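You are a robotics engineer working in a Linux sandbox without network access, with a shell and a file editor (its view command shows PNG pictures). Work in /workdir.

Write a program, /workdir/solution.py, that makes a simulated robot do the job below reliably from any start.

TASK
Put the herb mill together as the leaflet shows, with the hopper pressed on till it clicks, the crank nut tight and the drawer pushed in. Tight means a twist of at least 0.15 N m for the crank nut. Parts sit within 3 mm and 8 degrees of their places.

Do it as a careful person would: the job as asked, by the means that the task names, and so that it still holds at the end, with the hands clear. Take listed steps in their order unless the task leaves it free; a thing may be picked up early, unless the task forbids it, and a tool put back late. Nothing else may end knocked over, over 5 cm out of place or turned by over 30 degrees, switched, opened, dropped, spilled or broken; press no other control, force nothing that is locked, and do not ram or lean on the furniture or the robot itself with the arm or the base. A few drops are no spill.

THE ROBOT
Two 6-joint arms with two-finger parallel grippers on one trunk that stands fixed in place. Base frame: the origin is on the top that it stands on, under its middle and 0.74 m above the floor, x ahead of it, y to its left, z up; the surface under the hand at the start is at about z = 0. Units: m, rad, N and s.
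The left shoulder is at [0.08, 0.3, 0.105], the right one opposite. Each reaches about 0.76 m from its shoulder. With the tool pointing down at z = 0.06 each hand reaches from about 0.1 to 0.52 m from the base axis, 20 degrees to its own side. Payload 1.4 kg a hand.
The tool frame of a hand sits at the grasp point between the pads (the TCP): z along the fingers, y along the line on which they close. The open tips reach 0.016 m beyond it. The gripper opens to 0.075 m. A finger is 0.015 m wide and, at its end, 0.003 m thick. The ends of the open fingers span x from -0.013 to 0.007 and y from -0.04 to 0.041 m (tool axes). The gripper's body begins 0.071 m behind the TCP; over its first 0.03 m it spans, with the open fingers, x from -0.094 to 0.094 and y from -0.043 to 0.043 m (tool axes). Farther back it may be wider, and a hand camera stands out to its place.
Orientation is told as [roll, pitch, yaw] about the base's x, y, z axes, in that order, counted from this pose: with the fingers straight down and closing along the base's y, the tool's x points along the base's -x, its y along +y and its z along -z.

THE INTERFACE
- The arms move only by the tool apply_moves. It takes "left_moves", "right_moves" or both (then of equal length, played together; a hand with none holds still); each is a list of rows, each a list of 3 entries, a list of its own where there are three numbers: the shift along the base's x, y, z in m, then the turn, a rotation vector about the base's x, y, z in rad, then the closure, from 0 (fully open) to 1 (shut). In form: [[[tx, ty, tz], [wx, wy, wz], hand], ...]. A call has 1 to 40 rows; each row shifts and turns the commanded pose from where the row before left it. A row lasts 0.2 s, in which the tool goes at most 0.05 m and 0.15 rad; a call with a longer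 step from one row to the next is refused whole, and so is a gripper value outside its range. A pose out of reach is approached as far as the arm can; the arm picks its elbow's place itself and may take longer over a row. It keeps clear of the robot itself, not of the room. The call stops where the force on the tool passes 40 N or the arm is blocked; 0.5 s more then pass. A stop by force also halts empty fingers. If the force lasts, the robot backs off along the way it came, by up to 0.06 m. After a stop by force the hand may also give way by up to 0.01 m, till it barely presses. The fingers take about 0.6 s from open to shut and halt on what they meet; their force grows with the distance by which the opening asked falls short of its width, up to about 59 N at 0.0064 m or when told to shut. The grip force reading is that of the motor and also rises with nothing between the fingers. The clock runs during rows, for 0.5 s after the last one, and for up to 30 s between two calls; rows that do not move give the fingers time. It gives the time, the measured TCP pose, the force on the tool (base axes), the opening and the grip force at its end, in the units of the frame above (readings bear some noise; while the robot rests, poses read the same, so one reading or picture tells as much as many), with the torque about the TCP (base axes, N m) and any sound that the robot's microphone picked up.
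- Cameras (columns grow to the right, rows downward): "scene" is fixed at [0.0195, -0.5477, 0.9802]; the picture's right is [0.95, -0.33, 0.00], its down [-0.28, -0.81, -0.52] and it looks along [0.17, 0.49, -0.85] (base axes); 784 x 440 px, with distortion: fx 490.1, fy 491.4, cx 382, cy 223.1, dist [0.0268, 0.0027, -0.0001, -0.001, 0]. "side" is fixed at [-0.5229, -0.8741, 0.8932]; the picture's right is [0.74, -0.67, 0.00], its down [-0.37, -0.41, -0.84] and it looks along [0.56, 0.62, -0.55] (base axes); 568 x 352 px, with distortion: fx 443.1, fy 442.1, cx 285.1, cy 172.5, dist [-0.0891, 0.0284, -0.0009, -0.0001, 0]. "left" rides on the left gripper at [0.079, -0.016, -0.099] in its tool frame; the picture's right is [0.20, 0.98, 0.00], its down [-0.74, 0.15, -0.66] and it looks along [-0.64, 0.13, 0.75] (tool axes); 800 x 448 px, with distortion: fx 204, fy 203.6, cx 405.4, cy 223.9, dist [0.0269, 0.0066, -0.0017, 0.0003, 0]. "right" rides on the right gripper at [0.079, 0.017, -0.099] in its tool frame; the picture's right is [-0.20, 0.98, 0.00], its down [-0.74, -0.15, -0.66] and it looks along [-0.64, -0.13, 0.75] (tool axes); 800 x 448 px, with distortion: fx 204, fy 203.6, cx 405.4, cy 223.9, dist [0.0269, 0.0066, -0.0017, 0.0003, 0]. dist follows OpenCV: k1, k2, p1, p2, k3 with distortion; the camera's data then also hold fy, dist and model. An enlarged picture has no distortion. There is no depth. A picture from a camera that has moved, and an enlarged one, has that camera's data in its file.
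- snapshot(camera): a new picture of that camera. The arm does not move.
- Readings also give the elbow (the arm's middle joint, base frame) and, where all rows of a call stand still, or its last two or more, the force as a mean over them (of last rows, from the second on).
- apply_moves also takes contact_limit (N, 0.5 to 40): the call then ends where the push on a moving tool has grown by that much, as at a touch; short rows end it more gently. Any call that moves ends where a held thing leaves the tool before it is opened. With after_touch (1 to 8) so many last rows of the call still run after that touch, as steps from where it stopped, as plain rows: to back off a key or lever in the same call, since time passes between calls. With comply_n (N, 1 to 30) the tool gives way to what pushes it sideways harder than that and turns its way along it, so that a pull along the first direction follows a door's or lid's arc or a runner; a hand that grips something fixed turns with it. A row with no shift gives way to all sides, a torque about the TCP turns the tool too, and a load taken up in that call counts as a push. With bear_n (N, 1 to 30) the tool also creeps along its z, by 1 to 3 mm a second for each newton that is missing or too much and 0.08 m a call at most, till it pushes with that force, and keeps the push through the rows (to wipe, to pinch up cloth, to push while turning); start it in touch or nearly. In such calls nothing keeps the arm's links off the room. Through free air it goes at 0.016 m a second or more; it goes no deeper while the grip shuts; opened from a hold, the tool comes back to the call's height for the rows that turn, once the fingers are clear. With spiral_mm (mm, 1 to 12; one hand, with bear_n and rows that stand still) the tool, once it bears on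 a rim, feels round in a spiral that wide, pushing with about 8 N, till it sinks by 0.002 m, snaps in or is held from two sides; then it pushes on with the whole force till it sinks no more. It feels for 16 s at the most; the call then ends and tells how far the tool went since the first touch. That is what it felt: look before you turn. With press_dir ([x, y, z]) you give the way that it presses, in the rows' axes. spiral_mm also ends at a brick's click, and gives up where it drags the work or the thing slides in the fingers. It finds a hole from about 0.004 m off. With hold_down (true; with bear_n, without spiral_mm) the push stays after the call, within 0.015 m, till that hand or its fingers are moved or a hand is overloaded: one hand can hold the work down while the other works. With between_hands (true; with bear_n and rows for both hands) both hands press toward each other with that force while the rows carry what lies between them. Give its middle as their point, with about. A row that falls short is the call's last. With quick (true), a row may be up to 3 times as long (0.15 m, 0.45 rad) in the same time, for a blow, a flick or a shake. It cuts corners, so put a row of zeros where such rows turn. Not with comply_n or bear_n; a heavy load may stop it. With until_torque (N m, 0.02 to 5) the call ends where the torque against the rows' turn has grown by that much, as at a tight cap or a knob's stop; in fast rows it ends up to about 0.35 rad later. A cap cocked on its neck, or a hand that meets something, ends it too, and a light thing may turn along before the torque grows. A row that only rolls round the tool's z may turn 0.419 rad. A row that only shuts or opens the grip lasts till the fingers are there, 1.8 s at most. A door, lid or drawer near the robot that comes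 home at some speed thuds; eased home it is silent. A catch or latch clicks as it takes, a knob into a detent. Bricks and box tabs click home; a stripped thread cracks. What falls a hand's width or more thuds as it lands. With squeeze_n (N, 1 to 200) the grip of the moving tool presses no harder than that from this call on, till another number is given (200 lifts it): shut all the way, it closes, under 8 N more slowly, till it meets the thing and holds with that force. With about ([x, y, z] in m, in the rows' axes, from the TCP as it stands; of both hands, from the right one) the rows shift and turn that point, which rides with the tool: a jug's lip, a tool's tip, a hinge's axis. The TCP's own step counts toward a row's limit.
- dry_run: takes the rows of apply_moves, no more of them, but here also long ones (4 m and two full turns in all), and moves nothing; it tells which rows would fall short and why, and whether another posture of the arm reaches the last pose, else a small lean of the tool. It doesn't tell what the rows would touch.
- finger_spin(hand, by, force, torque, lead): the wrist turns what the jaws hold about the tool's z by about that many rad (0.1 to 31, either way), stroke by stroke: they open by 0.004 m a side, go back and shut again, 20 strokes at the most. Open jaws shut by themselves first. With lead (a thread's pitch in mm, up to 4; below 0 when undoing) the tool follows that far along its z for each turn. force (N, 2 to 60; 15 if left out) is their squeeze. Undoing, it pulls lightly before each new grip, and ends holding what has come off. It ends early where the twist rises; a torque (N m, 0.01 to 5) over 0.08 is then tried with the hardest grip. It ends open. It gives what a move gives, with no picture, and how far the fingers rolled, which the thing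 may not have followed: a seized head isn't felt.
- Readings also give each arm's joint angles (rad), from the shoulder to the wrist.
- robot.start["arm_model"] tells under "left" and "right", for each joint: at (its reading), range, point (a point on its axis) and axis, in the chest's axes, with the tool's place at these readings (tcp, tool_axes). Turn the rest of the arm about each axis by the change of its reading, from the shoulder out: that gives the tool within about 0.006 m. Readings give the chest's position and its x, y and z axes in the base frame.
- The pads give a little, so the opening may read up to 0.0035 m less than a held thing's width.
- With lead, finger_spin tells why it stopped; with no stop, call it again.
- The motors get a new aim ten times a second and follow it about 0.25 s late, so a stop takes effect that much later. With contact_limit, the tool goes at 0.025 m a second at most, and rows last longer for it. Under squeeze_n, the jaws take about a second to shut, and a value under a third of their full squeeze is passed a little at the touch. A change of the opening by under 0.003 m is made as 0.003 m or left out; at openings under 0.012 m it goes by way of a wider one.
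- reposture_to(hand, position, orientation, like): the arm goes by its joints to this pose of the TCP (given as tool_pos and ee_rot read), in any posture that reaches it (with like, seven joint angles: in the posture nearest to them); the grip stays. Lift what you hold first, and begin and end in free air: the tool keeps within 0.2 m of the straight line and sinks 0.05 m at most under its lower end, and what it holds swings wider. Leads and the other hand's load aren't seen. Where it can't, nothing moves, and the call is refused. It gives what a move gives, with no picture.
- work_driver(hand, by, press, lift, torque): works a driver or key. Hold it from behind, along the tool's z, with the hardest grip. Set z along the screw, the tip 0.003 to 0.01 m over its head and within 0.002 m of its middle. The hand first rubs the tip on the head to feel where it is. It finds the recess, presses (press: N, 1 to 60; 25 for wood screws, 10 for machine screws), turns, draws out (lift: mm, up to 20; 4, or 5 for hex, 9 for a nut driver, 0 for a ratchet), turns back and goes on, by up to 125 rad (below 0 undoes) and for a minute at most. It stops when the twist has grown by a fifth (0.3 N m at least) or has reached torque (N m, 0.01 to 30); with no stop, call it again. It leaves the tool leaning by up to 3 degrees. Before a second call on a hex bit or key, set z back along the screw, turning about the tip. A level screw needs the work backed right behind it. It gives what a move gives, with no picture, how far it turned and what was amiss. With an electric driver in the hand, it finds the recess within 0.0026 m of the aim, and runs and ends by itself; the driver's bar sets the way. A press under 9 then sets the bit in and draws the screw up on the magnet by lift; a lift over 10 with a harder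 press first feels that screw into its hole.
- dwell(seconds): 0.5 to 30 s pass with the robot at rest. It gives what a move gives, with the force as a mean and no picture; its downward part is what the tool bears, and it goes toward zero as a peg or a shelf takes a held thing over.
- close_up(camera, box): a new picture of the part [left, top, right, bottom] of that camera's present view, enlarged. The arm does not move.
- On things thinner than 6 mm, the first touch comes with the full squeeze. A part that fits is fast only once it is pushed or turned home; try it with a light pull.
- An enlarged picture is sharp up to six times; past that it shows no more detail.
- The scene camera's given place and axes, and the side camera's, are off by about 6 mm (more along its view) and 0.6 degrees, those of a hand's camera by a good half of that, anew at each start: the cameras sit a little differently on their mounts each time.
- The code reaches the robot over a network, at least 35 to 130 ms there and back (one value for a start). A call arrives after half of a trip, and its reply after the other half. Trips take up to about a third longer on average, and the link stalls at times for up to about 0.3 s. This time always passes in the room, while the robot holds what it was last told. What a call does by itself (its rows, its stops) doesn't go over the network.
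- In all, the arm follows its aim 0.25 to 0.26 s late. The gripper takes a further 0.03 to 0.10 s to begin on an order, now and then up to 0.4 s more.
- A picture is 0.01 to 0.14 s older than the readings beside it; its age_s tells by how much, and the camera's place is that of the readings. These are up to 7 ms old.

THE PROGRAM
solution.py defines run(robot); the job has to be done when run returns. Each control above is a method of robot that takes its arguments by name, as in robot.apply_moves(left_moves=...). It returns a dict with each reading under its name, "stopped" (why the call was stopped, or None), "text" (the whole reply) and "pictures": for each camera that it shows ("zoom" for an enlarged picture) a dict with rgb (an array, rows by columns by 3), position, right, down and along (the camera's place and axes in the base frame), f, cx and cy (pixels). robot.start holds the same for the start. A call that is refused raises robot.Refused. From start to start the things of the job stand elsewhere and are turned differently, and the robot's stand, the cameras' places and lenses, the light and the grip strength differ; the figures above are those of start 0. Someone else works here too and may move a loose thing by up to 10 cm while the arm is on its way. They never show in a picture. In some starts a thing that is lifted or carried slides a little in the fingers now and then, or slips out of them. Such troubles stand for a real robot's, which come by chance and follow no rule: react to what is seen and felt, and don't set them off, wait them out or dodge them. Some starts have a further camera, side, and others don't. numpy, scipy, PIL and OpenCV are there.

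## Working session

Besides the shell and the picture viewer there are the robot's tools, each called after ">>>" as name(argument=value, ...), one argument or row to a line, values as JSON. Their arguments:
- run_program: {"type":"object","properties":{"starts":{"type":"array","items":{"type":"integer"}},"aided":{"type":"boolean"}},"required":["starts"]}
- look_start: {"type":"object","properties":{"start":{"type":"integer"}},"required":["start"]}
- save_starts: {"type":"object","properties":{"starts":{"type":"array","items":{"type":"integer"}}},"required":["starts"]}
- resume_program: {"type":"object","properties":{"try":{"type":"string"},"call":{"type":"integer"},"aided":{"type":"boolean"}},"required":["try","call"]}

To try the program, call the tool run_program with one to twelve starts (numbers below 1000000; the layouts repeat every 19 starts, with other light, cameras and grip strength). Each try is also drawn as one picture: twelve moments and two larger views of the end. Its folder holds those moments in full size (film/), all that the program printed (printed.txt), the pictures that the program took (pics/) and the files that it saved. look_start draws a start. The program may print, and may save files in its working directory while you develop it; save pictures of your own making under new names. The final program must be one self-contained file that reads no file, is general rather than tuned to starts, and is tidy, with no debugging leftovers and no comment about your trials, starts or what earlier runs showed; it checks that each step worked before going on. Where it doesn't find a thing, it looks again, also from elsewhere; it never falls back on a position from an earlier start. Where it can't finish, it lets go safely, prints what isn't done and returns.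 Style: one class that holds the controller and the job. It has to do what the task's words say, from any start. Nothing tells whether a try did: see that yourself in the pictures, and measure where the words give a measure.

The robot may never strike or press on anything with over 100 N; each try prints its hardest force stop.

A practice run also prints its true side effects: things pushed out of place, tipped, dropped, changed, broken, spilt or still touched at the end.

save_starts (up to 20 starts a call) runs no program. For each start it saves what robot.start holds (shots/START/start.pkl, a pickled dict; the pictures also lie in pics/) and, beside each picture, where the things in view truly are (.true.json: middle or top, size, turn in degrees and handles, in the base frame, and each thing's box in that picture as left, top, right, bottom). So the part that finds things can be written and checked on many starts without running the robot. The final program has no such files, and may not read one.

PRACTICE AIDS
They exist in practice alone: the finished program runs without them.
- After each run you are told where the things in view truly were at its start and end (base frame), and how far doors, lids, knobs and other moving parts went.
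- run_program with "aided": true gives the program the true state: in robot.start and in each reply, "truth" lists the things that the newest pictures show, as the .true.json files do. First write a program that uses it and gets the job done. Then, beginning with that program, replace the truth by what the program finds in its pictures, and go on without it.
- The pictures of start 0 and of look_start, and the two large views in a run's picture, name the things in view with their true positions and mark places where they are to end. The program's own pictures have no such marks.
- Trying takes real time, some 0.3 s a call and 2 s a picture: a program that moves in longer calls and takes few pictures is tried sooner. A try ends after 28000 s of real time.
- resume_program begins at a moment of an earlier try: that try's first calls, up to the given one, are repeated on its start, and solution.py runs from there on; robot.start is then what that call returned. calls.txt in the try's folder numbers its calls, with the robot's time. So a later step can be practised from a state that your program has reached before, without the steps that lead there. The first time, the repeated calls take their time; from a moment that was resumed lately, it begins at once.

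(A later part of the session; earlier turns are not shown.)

```bash
cd /workdir; ls; wc -l src/*; cat src/h_looking.py
```

```text
__pycache__
arm0.pkl
arm0.py
arm10.pkl
arm8.pkl
build.py
core.py
dev_tail.py
ed.py
exp
lg.sh
lib.py
m_arm.py
m_arm2.py
m_arm3.py
m_base.py
m_parts.py
mock.py
mont.py
off.py
ov.py
pics
room.py
runs
shapes0.py
shapes1.py
shots
solution.py
src
src_048
src_049
src_051
src_052
start0
t1.py
t2.py
t3.py
t_aside.py
t_bias.py
t_crank.py
t_dims.py
t_drop.py
t_e.py
t_fingers.py
t_gate.py
t_lag.py
t_lag2.py
t_landed.py
t_lay.py
t_match.py
t_nut.py
t_ortho.py
t_other.py
t_plan.py
t_plan2.py
t_scan.py
t_shank.py
t_sur.py
t_sweep.py
t_tight.py
t_tmp.py
t_wb.py
t_wide.py
v
vis.py
   201 src/a_geometry.py
   292 src/b_shapes.py
   274 src/c_vision.py
   115 src/d_search.py
   110 src/e_parts.py
   131 src/f_state.py
   247 src/g_motion.py
   259 src/h_looking.py
   372 src/i_handling.py
   135 src/j_nut.py
   152 src/k_job.py
  2288 total

    # ------------------------------------------------------------ looking

    def arm_faces(self, side, joints, eye, gap=None):
        """The skin of an arm, but for what lies round a camera at the eye."""
        gap = self.things[side].gap if gap is None else gap
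        centres, radii, _ = self.balls(side, joints, gap)
        bulky = (radii > .03) & (norm(centres - eye, axis=1) > .05)
        hand = joined(*finger_shapes(gap), PALM).faces
        return np.concatenate([moved(self.tools_at(side, joints), hand), ball_faces(centres[bulky], radii[bulky])])

    def cover(self, eye, points, ignored=(), postures=None):
        """The faces that may hide the points from the eye."""
        postures = {side: self.things[side].joints for side in SIDES} | (postures or {})
        arms = [self.arm_faces(side, joints, eye) for side, joints in postures.items() if side not in ignored]
        things = [moved(self.pose(name), self.things[name].shape.faces)
                  for name in self.known_things() if name not in ignored]
        faces = np.concatenate([*arms, *things, STAND.faces])
        middle, centres = points.mean(0), faces.mean(1)
        radius, length = norm(points - middle, axis=1).max(), norm(middle - eye)
        along = np.clip((centres - eye) @ (middle - eye) / length ** 2, 0, 1)
        aside = norm(centres - eye - np.outer(along, middle - eye), axis=1)
        return faces[aside < 1.3 * radius * along + norm(faces - centres[:, None], axis=2).max(1)]

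    def developed(self, eye, picture):
        """A new picture as a view. It also tells where the camera's arm has come to rest."""
        view = make_view(picture, self.lenses[eye].gains)
        if eye in SIDES:
            self.follow(eye, arm_joints(inverse(FEET[eye]) @ view.pose @ inverse(self.lenses[eye].mount)))
        view.eye, view.pose = eye, self.pose(eye + " camera")
        return view

    def snapshot(self, eye):
        return self.developed(eye, self.robot.snapshot(camera=eye)["pictures"][eye])

    def enlarged(self, eye, points, margin):
        """An enlarged view of the points and of a margin round them, or None if they are out of the picture."""
        lens = self.lenses[eye]
        lens.pose = self.pose(eye + " camera")
        uv = pixels(lens, (points[:, None] + margin * np.vstack([np.eye(3), -np.eye(3)])).reshape(-1, 3))
        if in_picture(lens, uv).mean() < .3:
            return None
        low, high = np.clip([uv.min(0), uv.max(0)], 0, lens.size)
        half = lens.size * np.clip(((high - low) / lens.size).max(), 1 / 6, 1) / 2
        middle = np.clip((low + high) / 2, half, lens.size - half)
        reply = self.robot.close_up(camera=eye, box=np.r_[middle - half, middle + half].astype(int).tolist())
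        return self.developed(eye, reply["pictures"]["zoom"])

    def try_match(self, view, name):
        camera, pose, shape = view.eye + " camera", self.pose(name), self.things[name].shape
        view.pose = self.pose(camera)
        cover = self.cover(view.pose[:3, 3], moved(pose, shape.points), [name])
        return match(view, shape, pose, self.against(name, camera)[1], cover, self.rng)

    def measure(self, view, name, least=LEAST_MERIT):
        """Matches a thing in a view; if it is there, takes that into the filter and returns the merit, else 0.

        A part that matches poorly where it should be, and well a little farther off, is taken to be there.
        """
        fit = self.try_match(view, name) if view else None
        if fit and name in PARTS and merit(fit) < GOOD_MERIT:
            doubt = self.doubt.copy()
            self.loosen(name, spread(*[.003] * 3, *[.005 if name == "base" else .025] * 3))
            if merit(wider := self.try_match(view, name)) > max(GOOD_MERIT, merit(fit) + .1):
                fit = wider
            else:
                self.doubt = doubt
        if merit(fit) > least:
            self.absorb(name, view.eye + " camera", fit)
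            return merit(fit)
        return 0

    def framed(self, eye, *names, points=None):
        """One enlarged view of the parts, or of the points, with a margin for the doubt in their places."""
        if points is None:
            points = np.vstack([moved(self.pose(name), PARTS[name].hull) for name in names])
        doubt = max(np.trace(self.against(name, eye + " camera")[1][:3, :3]) for name in names)
        return self.enlarged(eye, points, .003 + 1.5 * np.sqrt(doubt))

    def look(self, eye, *names, points=None, least=LEAST_MERIT):
        """Measures parts in one enlarged picture; returns their merits."""
        view = self.framed(eye, *names, points=points)
        return [self.measure(view, name, least) for name in names]

    def key_support(self, view, name):
        """How well a part's key shows in a view at each of the turns to try."""
        key, body, turns = KEYS[name]
        view.pose, pose = self.pose(view.eye + " camera"), self.pose(name)
        others = self.cover(view.pose[:3, 3], moved(pose, np.vstack([key.points, body.points])), [name])
        return heading_support(view, key, pose @ turns, np.concatenate([moved(pose, body.faces), others]))

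    def turn_to_key(self, name, ratings):
        axis = np.r_[0, 0, 0, self.pose(name)[:3, Z]]
        self.things[name].pose = self.things[name].pose @ KEYS[name][-1][ratings.argmax()]
        self.loosen(name, np.outer(axis, axis) * .04 ** 2)

    def take_vantage(self, side, rate, points=None, ignored=(), beside=None):
        """Moves a hand to the clear posture whose camera pose rates best and from which the points show.

        Beside lists joints of the other arm, which will be at the first of them for the picture.
        """
        hand, obstacles = self.things[side], self.obstacles()
        beside = [self.things[OTHER[side]].joints] if beside is None else beside
        postures = np.vstack([hand.joints, self.postures])
        cameras = self.tools_at(side, postures) @ self.things[side + " camera"].pose
        rating = rate(cameras) / (1 + .15 * norm(postures - hand.joints, axis=1))
        order = np.argsort(-rating)[:400]
        order = order[rating[order] > 0]
        for batch in (order[first:first + 25] for first in range(0, len(order), 25)):
            room = self.clearance(side, postures[batch], obstacles, load=self.load(side), margin=.025, other=beside)
            for k in batch[room > .9]:
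                eye = cameras[k, :3, 3]
                if points is not None:
                    cover = self.cover(eye, points, ignored, {side: postures[k], OTHER[side]: beside[0]})
                    if len(cover) and (cast(eye, points, cover)[1] > 1.01).mean() > .2:
                        continue
                if k == 0:
                    return True
                if (path := self.route(side, postures[k])) is not None:
                    self.drive(side, path)
                    return True
        return False

    def face(self, side, points, ignored=(), distance=.2, elevation=.9, across=None, beside=None):
        """Turns a hand's camera on the points from about a distance and elevation, and across another eye's view."""
        def rate(cameras):
            rays = cameras[:, :3, 3] - points.mean(0)
            misfit = np.log(norm(rays, axis=1) / distance) ** 2 + 3 * (np.arcsin(unit(rays)[:, Z]) - elevation) ** 2
            if across is not None:
                misfit += 2 * (unit(rays) @ unit(across - points.mean(0))) ** 4
            return in_sight(cameras, points[thinned(len(points), 6)]).all(1) * np.exp(-misfit)

        return self.take_vantage(side, rate, points, ignored, beside)

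    def nearer_side(self, point):
        return min(SIDES, key=lambda side: norm(FEET[side][:3, 3] - point))

    def get_bearings(self):
        """Lifts the hands, sets the hand cameras by their fingers and finds the bench."""
        self.put("bench", bench_guess(self.lenses.values()), spread(.025, .025, 1e-4, 1e-4, 1e-4, .05), shape=BENCH)
        for side in SIDES:
            self.rise(side, CLEAR_HEIGHT)
            self.fingers(side, FULL_GAP)
            tips = moved(self.pose(side), [(0, y, z) for y in (-.05, .05) for z in (FINGER_TIP, -.03)])
            self.measure(self.enlarged(side, tips, .004), side)
        for side in SIDES:
            self.rest(side)
        views = [self.snapshot(eye) for eye in ("scene", *SIDES)]
        self.put("bench", bench_guess([*views, *self.lenses.values()]), spread(.015, .015, 1e-4, 1e-4, 1e-4, .04))
        for view in views:
            self.measure(view, "bench")

    def scan(self, places, count):
        """Takes wide pictures that cover the places, and marks in them what the known things hide."""
        views, seen = [], np.zeros(len(places))

        def quality(cameras):
            rays = (cameras[:, None, :3, 3] - places).astype(np.float32)
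            away = norm(rays, axis=2)
            return in_sight(cameras, places) * np.clip(rays[..., Z] / away * 2 - .6, 0, 1) * np.minimum(1, .3 / away)

        def worth(cameras):
            fresh = cdist(cameras[:, :3, 3], [view.pose[:3, 3] for view in views] + [np.zeros(3)]).min(1) > .08
            return (quality(cameras) @ (np.exp(-2 * seen) * (.3 + own))) ** 3 * fresh

        def note(eye):
            view = self.snapshot(eye)
            self.measure(view, "bench")
            view.pose, view.layers = self.pose(eye + " camera"), {}
            view.hidden = np.zeros(view.rgb.shape[:2], np.float32)
            faces = [self.arm_faces(side, self.things[side].joints, view.pose[:3, 3]) for side in SIDES]
            known = self.known_things()
            faces += [moved(self.pose(name), self.things[name].shape.faces) for name in known
                      if name != "bench" and self.things[name].parent in (None, *known)]
            blot(view, np.concatenate([*faces, STAND.faces, moved(self.pose("bench"), SURROUNDINGS.faces)]))
            views.append(view)

        for side in SIDES:
            own = np.array([self.nearer_side(place) == side for place in places])
            for _ in range(round(count * own.mean())):
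                if self.take_vantage(side, worth):
                    note(side)
                    seen += quality(self.pose(side + " camera")[None])[0]
            self.rest(side)
        note("scene")
        return views

    def forget(self, name):
        """Drops a part from the known things, but for where it was last."""
        thing = self.things[name]
        thing.pose, thing.parent, thing.shape = self.pose(name), None, None

    def survey(self, *names, elevation=.9):
        """Looks at parts from two sides; returns whether the last of them showed each time."""
        points, across, merits = np.vstack([moved(self.pose(name), PARTS[name].hull) for name in names]), None, []
        near = self.nearer_side(points[0])
        for _ in range(2):
            for side in (near, OTHER[near]):
                if self.face(side, points, [*names, *self.fitted], elevation=elevation, across=across):
                    across = self.pose(side + " camera")[:3, 3]
                    merits.append(self.look(side, *names)[-1])
                    break
        return bool(merits) and all(merits)

    def confirm(self, name):
        if not self.survey(name):
            self.forget(name)

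    def suppose(self, name, pose, heading_doubt=.001, place_doubt=.008):
        """Enters a part that lies about so, maybe aslant on a board's edge."""
        carry = lever(-pose[:3, :3] @ PARTS[name].middle)
        aslant = .03 if name == "base" else 1
        doubt = spread(place_doubt, place_doubt, .003 * aslant, .08 * aslant, .08 * aslant, heading_doubt)
        self.put(name, pose, carry @ doubt @ carry.T, shape=PARTS[name].shape)

    def identify(self, place, names):
        """Looks at a place from two sides, and enters and names the part that lies there, if any."""
        side = self.nearer_side(place)
        height = moved(PARTS[names[0]].rests[0], PARTS[names[0]].middle)[Z]
        points = place + height * UP + .6 * PARTS[names[0]].size * np.vstack([np.eye(3), -np.eye(3)[:2]])
        if not self.face(side, points) or not (view := self.enlarged(side, points, .4 * PARTS[names[0]].size + .015)):
            return None
        trials = []
        for name in names:
            for pose, doubt in first_guesses(PARTS[name]):
                self.suppose(name, shift(place) @ pose, doubt)
                trials.append((self.try_match(view, name), name, shift(place) @ pose, doubt))
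            self.forget(name)
        fit, name, pose, doubt = max(trials, key=lambda trial: support(trial[0]))
        if merit(fit) < LEAST_MERIT:
            return None
        if distance_to(SURROUNDINGS, moved(inverse(self.pose("bench")) @ fit.pose, PARTS[name].hull)).min() < -.012:
            return None
        self.suppose(name, pose, doubt)
        self.absorb(name, side + " camera", fit)
        keyed = name in ("base", "ring")
        ratings = self.key_support(view, name) if keyed else None
        facing = self.face(side, points, [name], across=view.pose[:3, 3])
        if facing and self.measure(view := self.framed(side, name), name):
            if keyed:
                self.turn_to_key(name, ratings + self.key_support(view, name))
                self.measure(view, name)
            return name
        self.forget(name)
        return None

    def search(self, places, count):
        """Scans the places for the parts that aren't known."""
        views = self.scan(places, count)
        for name in SEARCH_ORDER:
            if name not in self.known_things():
                shapes = [placed(rest, PARTS[name].shape) for rest in PARTS[name].rests]
                for place in likely_places(views, self.pose("bench"), shapes, 4):
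                    others = [other for other in LOOKALIKES.get(name, []) if other not in self.known_things()]
                    found = self.identify(place, [name, *others])
                    for view in views if found else ():
                        blot(view, moved(self.pose(found), PARTS[found].shape.faces))
                    if found == name:
                        break
```

```bash
cd /workdir; cat src/i_handling.py
```

```text
    # ------------------------------------------------------------ choosing grips

    def rate_paths(self, side, paths, obstacles, gap, margin=.02):
        """Rates paths of tool poses, stacked along the first axis, by the room in the joints and round the arm.

        The last pose of a path is where the arm travels to and from, so it should have a margin.
        """
        joints = self.joints_for(side, np.array(paths))
        strain = joints[0] ** 2 @ [0, 0, 0, 0, .15, .05] + .4 * (1 + paths[0][..., Z, Z])
        rating = np.clip((joint_room(joints).min(0) - .03) / .25, 0, 1) / (1 + strain)
        room = np.ones(rating.shape)
        for k, step in enumerate(joints):
            if (good := rating * room > 0).any():
                clearance = self.clearance(side, step[good], obstacles, gap, margin=margin * (k == len(joints) - 1))
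                room[good] = np.clip(clearance, 0, room[good])
        return rating * room

    def reach_ratings(self, side, name, tools):
        """Rates tool poses for taking a part up or setting it down."""
        return self.rate_paths(side, [tools, shift(LIFT * UP) @ tools, tools @ APPROACH],
                               self.obstacles(name), PARTS[name].width + OPENING)

    def pick_ratings(self, side, name, pose, holds, skew=0.):
        """For each of the grips on a part at a pose, its rating and the tool's pose, which may be turned askew."""
        part = PARTS[name]
        tools = pose @ part.likes[:, None] @ holds
        tools = swivelled(tools, moved(tools, PAD * UP), skew)
        rating = self.reach_ratings(side, name, tools)
        good = rating > 0
        rating[good] *= self.rate_paths(side, [tools[good], tools[good] @ APPROACH], [(pose, part.shape)],
                                        part.width + OPENING, 0) > .05
        return best_of(rating, tools)

    def seats(self, name):
        """The poses in the base's frame in which a part is rightly seated."""
        if name != "crank":
            return PARTS[name].seat @ PARTS[name].likes
        shank = heading(inverse(self.pose("base")) @ self.pose("spindle"))
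        return PARTS[name].seat @ turn(Z, shank + np.arange(4) * PI / 2)

    def seat_ratings(self, side, name, holds, base=None, obstacles=None):
        """For each of the grips, the rating of seating a part with it, and the tool's pose in the seat."""
        part, base = PARTS[name], self.pose("base") if base is None else base
        tools, last, hover = (base @ shift(part.way * height) @ self.seats(name)[:, None] @ holds
                              for height in (0, max(.002, part.release), part.gates[0][0] + HOVER))
        return best_of(self.rate_paths(side, [last, hover, last @ APPROACH], obstacles or self.obstacles(name),
                                       part.width + OPENING / 2), tools)

    def free_spots(self, name):
        """Level places for a part, those first that are roomy and well within the hands' reach."""
        x, y = every(np.arange(-.24, .12, .02), np.arange(-.44, .45, .02))
        around = moved(turn(Z, np.arange(16) * PI / 8), [PARTS[name].size + .012, 0, 0])
        heights = ground_height(np.c_[x, y, 0 * x] + around[:, None])
        spots = moved(self.pose("bench"), np.c_[x, y, heights[0]][np.ptp(heights, axis=0) == 0])
        others = self.obstacles(name, "bench") + [(self.pose("bench"), SURROUNDINGS)]
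        room = np.min([distance_to(shape, moved(inverse(pose), spots)) for pose, shape in others], 0) - PARTS[name].size
        reaches = cdist(spots, [foot[:3, 3] for foot in FEET.values()])
        rating = np.minimum(room, .09) - 3 * ((reaches.min(1) - .32) ** 2 + np.maximum(0, reaches.max(1) - .42) ** 2)
        rating[room < .025] = -np.inf
        while rating.max() > -np.inf:
            yield (spot := spots[rating.argmax()])
            rating[norm(spots - spot, axis=1) < .09] = -np.inf

    def layings(self, name, spot):
        """The ways to lay a part on a spot: each pose that it comes to rest in, with those to let it go in."""
        part = PARTS[name]
        for rest in part.rests:
            drops = np.array([grounded(part.shape, turn(Y, lean) @ rest) for lean in {0, part.leeway, -part.leeway}])
            for frame in shift(spot) @ turn(Z, np.arange(12) * PI / 6):
                yield frame @ rest, frame @ drops

    def plan(self, name, skew):
        """The hand and the tool's pose to pick a part with, and where to lay it down if it can't go straight on.

        Where no single laying lets it be seated afterwards, one that turns it more upright will do.
        """
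        part, pose = PARTS[name], self.pose(name)
        picks = {side: self.pick_ratings(side, name, pose, part.grips, skew) for side in SIDES}
        if not any(ratings.any() for ratings, _ in picks.values()):
            return None
        seating = {side: self.seat_ratings(side, name, part.grips)[0] * part.firm for side in SIDES}
        best = (0, None, None, None)

        def offer(side, ratings, tools, goal):
            return max(best, (ratings.max(), side, tools[ratings.argmax()], goal), key=lambda choice: choice[0])

        def also_at(place, side, ratings):
            """The ratings of the usable grips, times how well they do with the part at another place."""
            return self.pick_ratings(side, name, place, part.grips[ratings > 0])[0] * ratings[ratings > 0]

        for side in SIDES:
            best = offer(side, picks[side][0] * seating[side], picks[side][1], None)
        for spot in islice(self.free_spots(name), 8):
            if best[0] > FAIR_RATING * (1 if best[3] is None else .3):
                break
            for rest, drops in self.layings(name, spot):
                onward = max([.02 * (rest[Z, Z] - pose[Z, Z] - .5)]
                             + [also_at(rest, side, rates).max() for side, rates in seating.items() if rates.any()])
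                for side, (ratings, tools) in picks.items():
                    for drop in drops if ratings.any() and .5 * onward > best[0] else ():
                        laying = .5 * onward * also_at(drop, side, ratings)
                        best = offer(side, laying, tools[ratings > 0], [(rest, [drop])])
        return best[1:] if best[0] > POOR_RATING else None

    # ------------------------------------------------------------ picking and letting go

    def pick(self, side, name, tool, skew):
        """Takes a part with the tool at about that pose, and lifts it. A skew grip swivels it into line."""
        self.reach_to(side, name, inverse(self.pose(name)) @ tool, PARTS[name].width + OPENING)
        self.fingers(side, 0)
        pose = swivelled(self.pose(name), moved(self.pose(side), PAD * UP), skew)
        self.put(name, pose, spread(*[.001] * 3, *[.03] * 3) * (1 + 10 * abs(skew)), side)
        if not self.withdraw(side, name):
            self.line(side, shift(LIFT * UP) @ self.pose(side), pace=.4)
        self.check_hold(side, name)

    def withdraw(self, side, name):
        """If a held part is in the mill, takes it out the way it goes in."""
        if not self.in_mill(name, .025):
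            return False
        part = PARTS[name]
        out = self.pose("base")[:3, :3] @ part.way * (part.gates[0][0] + HOVER - self.height(name))
        self.line(side, shift(out) @ self.pose(side), pace=.3, free=False)
        self.rise(side, self.pose(side)[Z, 3] + HOVER)
        return True

    def may_have_slid(self, side, name, amount):
        """Adds the doubt that a held part has slid along the pads or turned between them."""
        axes = np.kron(np.eye(2), self.pose(side)[:3, :3])
        carry = lever(self.pose(name)[:3, 3] - moved(self.pose(side), PAD * UP)) @ axes
        self.loosen(name, carry @ spread(1, .1, 1, 6, 20, 8) @ carry.T * amount ** 2)

    def find_held(self, side, name):
        """Finds a held part anew in the fingers; returns whether it is well in them."""
        gap = self.things[side].gap
        for amount, least in ((.004, FAIR_MERIT), (.012, GOOD_MERIT)) if gap > EMPTY_GAP else ():
            self.may_have_slid(side, name, amount)
            if self.look(side, name, least=least)[0]:
                return np.abs(gap - PARTS[name].widths + .0005).min() < .0025
        return False

    def check_hold(self, side, name):
        if not self.find_held(side, name):
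            raise Setback(f"the {name} isn't well in the hand")

    def let_go(self, side, name, parent=None):
        """Opens a hand a little and draws it back from the part."""
        self.fingers(side, PARTS[name].width + OPENING / 2)
        self.put(name, self.pose(name), spread(.001, .001, .002, .04, .04, .02), parent)
        self.line(side, self.pose(side) @ APPROACH, pace=.4)

    def may_have_sunk(self, name):
        """Adds the doubt that a part in the mill has sunk, some or all of the way, to its seat."""
        fall = max(0, self.height(name)) * PARTS[name].way[Z] / 2
        self.things[name].pose = shift(-fall * UP) @ self.things[name].pose
        self.loosen(name, spread(0, 0, fall, 0, 0, 0))

    def lay_down(self, side, name, layings):
        """Sets a held part on the bench in the best of the ways, and finds it again where it should come to rest."""
        rests, drops = map(np.array, zip(*[(rest, drop) for rest, drops in layings for drop in drops]))
        drops, grip = drops @ PARTS[name].likes[:, None], inverse(self.things[name].pose)
        ratings, drops = best_of(self.reach_ratings(side, name, drops @ grip), drops)
        if not ratings.any():
            raise Setback(f"the {name} can't be laid down with this grip")
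        rest, drop = rests[ratings.argmax()], drops[ratings.argmax()]
        self.travel(side, self.joints_for(side, shift(LIFT * UP) @ drop @ grip))
        self.find_held(side, name)
        for height in (.006, -.003):
            self.line(side, shift(height * UP) @ drop @ inverse(self.things[name].pose), pace=.3, free=False)
        self.let_go(side, name)
        self.suppose(name, rest, .1)
        self.confirm(name)

    # ------------------------------------------------------------ seating

    def over_seat(self, name, seat, height, guide="base"):
        """The pose of a part at a height over its seat, centred on the axis of the guiding part."""
        pose = self.pose("base") @ shift(height * PARTS[name].way) @ seat
        if guide == "base":
            return pose
        if name == "crank":
            pose = pose @ turn(Z, wrapped(heading(self.pose(guide)) - heading(pose), PI / 2))
        bore = HUB_HEIGHT * UP * (name == "hopper")
        aside = moved(inverse(self.pose(guide)) @ pose, bore) * [1, 1, 0]
        return shift(-self.pose(guide)[:3, :3] @ aside) @ pose

    def watch(self, side, name, seat, height, guide):
        """Looks with both hands at a held part and its guide; returns how far it is off its way, and its height."""
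        points = np.vstack([moved(pose, PARTS[name].hull)
                            for pose in (self.pose(name), self.over_seat(name, seat, max(0, height - HOVER)))])
        if guide == "spindle":
            points = np.vstack([points, moved(self.pose(guide), np.outer([.09, .113], UP))])
        names = [guide, "ring", name] if name == "spindle" else [guide, name]
        merits = [self.look(eye, *names, points=points)[-1] for eye in (side, OTHER[side])]
        threaded = self.height(name) < PARTS[name].gates[:2][-1][0]
        if self.things[side].gap < EMPTY_GAP or not (threaded or any(merits)):
            self.check_hold(side, name)
        way = self.pose("base")[:3, :3] @ PARTS[name].way
        miss = twist_between(self.over_seat(name, seat, height, guide), self.pose(name))
        aside = norm(np.cross(miss[:3], way))
        if threaded and aside > ASTRAY:
            raise Setback(f"the {name} is off its way")
        return aside + .02 * norm(miss[3:]), height + miss[:3] @ way

    def steer(self, side, name, seat, height, guide, detour=None):
        """Moves a held part to a height over its seat, maybe by way of shifts aside, and watches it there."""
        free = min(height, self.height(name)) > PARTS[name].gates[0][0] + .001
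        tool = self.over_seat(name, seat, height, guide) @ inverse(self.things[name].pose)
        if detour is None:
            self.line(side, tool, pace=.3, free=free)
        else:
            self.drive(side, self.joints_for(side, shift(detour @ self.pose("base")[:3, :3].T) @ tool), free=False)
        self.may_have_slid(side, name, .0003 if free else .0008)
        if "spindle" in self.fitted and not free:
            lean = .02 if name == "bush" else .004
            self.loosen("spindle", spread(.0002, .0002, .0001, lean, lean, .03 if name == "crank" else .0001))
        return self.watch(side, name, seat, height, guide)

    def height(self, name):
        """How far a part is from its seat, along its way in."""
        return (inverse(self.pose("base")) @ self.pose(name) - PARTS[name].seat)[:3, 3] @ PARTS[name].way

    def in_mill(self, name, within=.015):
        """Whether a part is in its seat or on the last stretch to it."""
        part, height = PARTS[name], self.height(name)
        aside = norm(self.over_seat(name, part.seat, height)[:3, 3] - self.pose(name)[:3, 3])
        return aside < within and -.015 < height < part.gates[0][0] + HOVER

    def bring(self, side, name):
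        """Carries a held part to just before its seat, with the other hand's camera on it; returns the seat."""
        part, grip = PARTS[name], inverse(self.things[name].pose)
        rating, tools = self.seat_ratings(side, name, grip[None])
        if not rating[0]:
            raise Setback(f"the {name} can't be seated with this grip")
        seat = inverse(self.pose("base")) @ tools[0] @ inverse(grip)
        poses = np.array([self.over_seat(name, seat, height) for height in (part.gates[0][0] + HOVER, 0)])
        path = self.joints_for(side, poses @ grip)
        self.make_room(side, path)
        self.travel(side, self.joints_for(side, shift(.01 * UP) @ poses[0] @ grip))
        self.check_hold(side, name)
        points = moved(poses, part.hull).reshape(-1, 3)
        self.face(OTHER[side], points, [name, *self.fitted], distance=.17, elevation=.45,
                  across=self.pose(side + " camera")[:3, 3], beside=np.vstack([self.things[side].joints, path]))
        if not any([self.look(eye, "base")[0] for eye in (OTHER[side], side)]):
            raise Setback("the base isn't where it was")
        if part.gates[0][1] == "spindle":
            self.loosen("spindle", spread(.0002, .0002, .0001, .02, .02, .0001))
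        self.watch(side, name, seat, part.gates[0][0] + HOVER, part.gates[0][1])
        return seat

    def check_lugs(self):
        """Reads anew, with both hands, which way the ring's lugs point: it may have turned in the fingers."""
        views = [view for eye in SIDES if self.measure(view := self.framed(eye, "ring"), "ring")]
        ratings = sum(self.key_support(view, "ring") for view in views)
        if np.max(ratings) > LEAST_SUPPORT:
            self.turn_to_key("ring", ratings)

    def pass_gate(self, side, name, seat, gate, guide, play):
        """Lines a held part up before a narrow and takes it through, feeling for the way where it catches."""
        way = PARTS[name].way
        angles = np.arange(1, 25)[:, None] * PI / 4
        circling = np.sin(angles / 6) * (np.cos(angles) * [1, 0, 0] + np.sin(angles) * np.cross(way, [1, 0, 0]))
        level = gate + .003
        for radius in (.002, .003, .004, .003):
            if name == "ring":
                self.check_lugs()
            for _ in range(4):
                aside, height = self.steer(side, name, seat, level, guide)
                if aside < play:
                    break
                if abs(height - level) > .0015:
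                    level = max(level, height) + .002
            for depth, detour in ((.006, None), (.007, radius * circling)):
                if (height := self.steer(side, name, seat, gate - depth, guide, detour)[1]) < gate - .002:
                    return
            level = max(gate, height) + .005
        raise Setback(f"the {name} won't go in")

    def reach_to(self, side, name, grip, gap, back=APPROACH):
        """Brings a hand from behind to a pose in a part's frame, looking at the part on the way."""
        self.make_room(side, self.joints_for(side, self.pose(name) @ grip @ np.array([np.eye(4), back])))
        self.fingers(side, gap)
        self.travel(side, self.joints_for(side, self.pose(name) @ grip @ back))
        for share, within in ((.4, .005), (.07, .003), (0, .0015)):
            if not self.look(side, name)[0]:
                if name not in self.fitted:
                    self.forget(name)
                raise Setback(f"the {name} isn't where it was")
            self.settle(side, self.pose(name) @ grip @ shift(share * back[:3, 3]), within)

    def press_hopper(self):
        """Presses the hopper's hub, or the lid over it, with the fingertips astride the spindle, till it clicks."""
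        if self.clicked:
            return
        name, back, choices = "lid" if "lid" in self.fitted else "hopper", APPROACH @ APPROACH, []
        presses, gap = PRESSES[name]
        tools = (self.pose(name) @ PARTS[name].likes[:, None] @ presses).reshape(-1, 4, 4)
        for side in SIDES:
            ratings = self.rate_paths(side, [tools, tools @ APPROACH, tools @ back], self.obstacles(), gap)
            for tool, rating in zip(tools[ratings > 0], ratings[ratings > 0]):
                joints = self.joints_for(side, tool)
                beyond = effort(joints, -PRESS_FORCES[-1] * UP)
                choices.append((rating * (joint_room(joints + beyond) > 0) / norm(beyond), side, tool))
        if not choices:
            raise Setback("no hand can press the hopper")
        _, side, tool = max(choices, key=lambda choice: choice[0])
        self.reach_to(side, name, inverse(self.pose(name)) @ tool, gap, back)
        hand, tool = self.things[side], self.pose(side)
        for force in PRESS_FORCES:
            if self.aim_at(side, hand.aim + effort(hand.joints, -force * UP), hand.aim)["stopped"] or self.clicked:
                break
        self.line(side, shift(.003 * UP) @ tool, pace=.3, free=False)
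        self.line(side, tool @ back)
        if not self.clicked:
            raise Setback("the hopper doesn't click")

    def read_shank(self):
        """Finds the heading of the spindle's square shank, from two sides."""
        top, ratings, across = moved(self.pose("spindle"), np.outer([.085, .1, .113], UP)), 0, None
        for side in SIDES:
            if self.face(side, top, ["spindle"], distance=.12, elevation=.6, across=across):
                self.look(side, "lid")
                if self.measure(view := self.enlarged(side, top, .006), "spindle"):
                    ratings, across = ratings + self.key_support(view, "spindle"), view.pose[:3, 3]
        if np.max(ratings) < LEAST_SUPPORT:
            raise Setback("the spindle's shank doesn't show")
        self.turn_to_key("spindle", ratings)
        self.things["spindle"].shape = spindle_shape(.0007)

    def insert(self, side, name):
        """Takes a held part through its gates to its seat, and lets it go."""
        part, seat = PARTS[name], self.bring(side, name)
        for gate, guide, play in part.gates:
            if guide == "hopper":
                self.things[name].shape = bush_shape(ANY)  # In there it mirrors the hopper's red.
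            self.pass_gate(side, name, seat, gate, guide, play)
        self.steer(side, name, seat, part.release, part.gates[-1][1])
        self.let_go(side, name, "base")
        self.may_have_sunk(name)
        for eye in SIDES:
            self.look(eye, "base", name)
        if self.height(name) > part.slack:
            self.confirm(name)

    def rate_drawer_pushes(self, side, base, obstacles, height):
        """The best rating, and that tool pose in the drawer's frame, for pushing it home from so far out."""
        part = PARTS["drawer"]
        home, out, before = (base @ shift(part.way * distance) @ part.seat for distance in (0, height, height + .01))
        paths = [home @ DRAWER_PUSHES, before @ DRAWER_PUSHES, before @ DRAWER_PUSHES @ APPROACH]
        ratings = self.rate_paths(side, paths, obstacles, 0)
        ratings *= self.rate_paths(side, paths[1:], [(out, part.shape)], 0, 0) ** .3
        return ratings.max(), DRAWER_PUSHES[ratings.argmax()]

    def push_drawer(self):
        """Pushes the drawer home by its knob, with the fingers shut."""
        part, height, obstacles = PARTS["drawer"], self.height("drawer"), self.obstacles("drawer")
        choices = {side: self.rate_drawer_pushes(side, self.pose("base"), obstacles, height) for side in SIDES}
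        side = max(SIDES, key=lambda side: choices[side][0])
        rating, push = choices[side]
        if not rating:
            raise Setback("no hand can push the drawer")
        self.reach_to(side, "drawer", shift(.01 * part.way) @ push, 0)
        for beyond in (.004, .008, .012):
            self.line(side, self.over_seat("drawer", part.seat, -beyond) @ push, pace=.3, free=False)
            self.line(side, self.over_seat("drawer", part.seat, .012) @ push, pace=.3, free=False)
            self.put("drawer", self.over_seat("drawer", part.seat, 0), spread(*[.003] * 3, *[.02] * 3), "base")
            if all(self.look(side, "base", "drawer")) and self.height("drawer") < .0015:
                break
        else:
            raise Setback("the drawer doesn't go home")
        self.line(side, self.pose(side) @ APPROACH)
```

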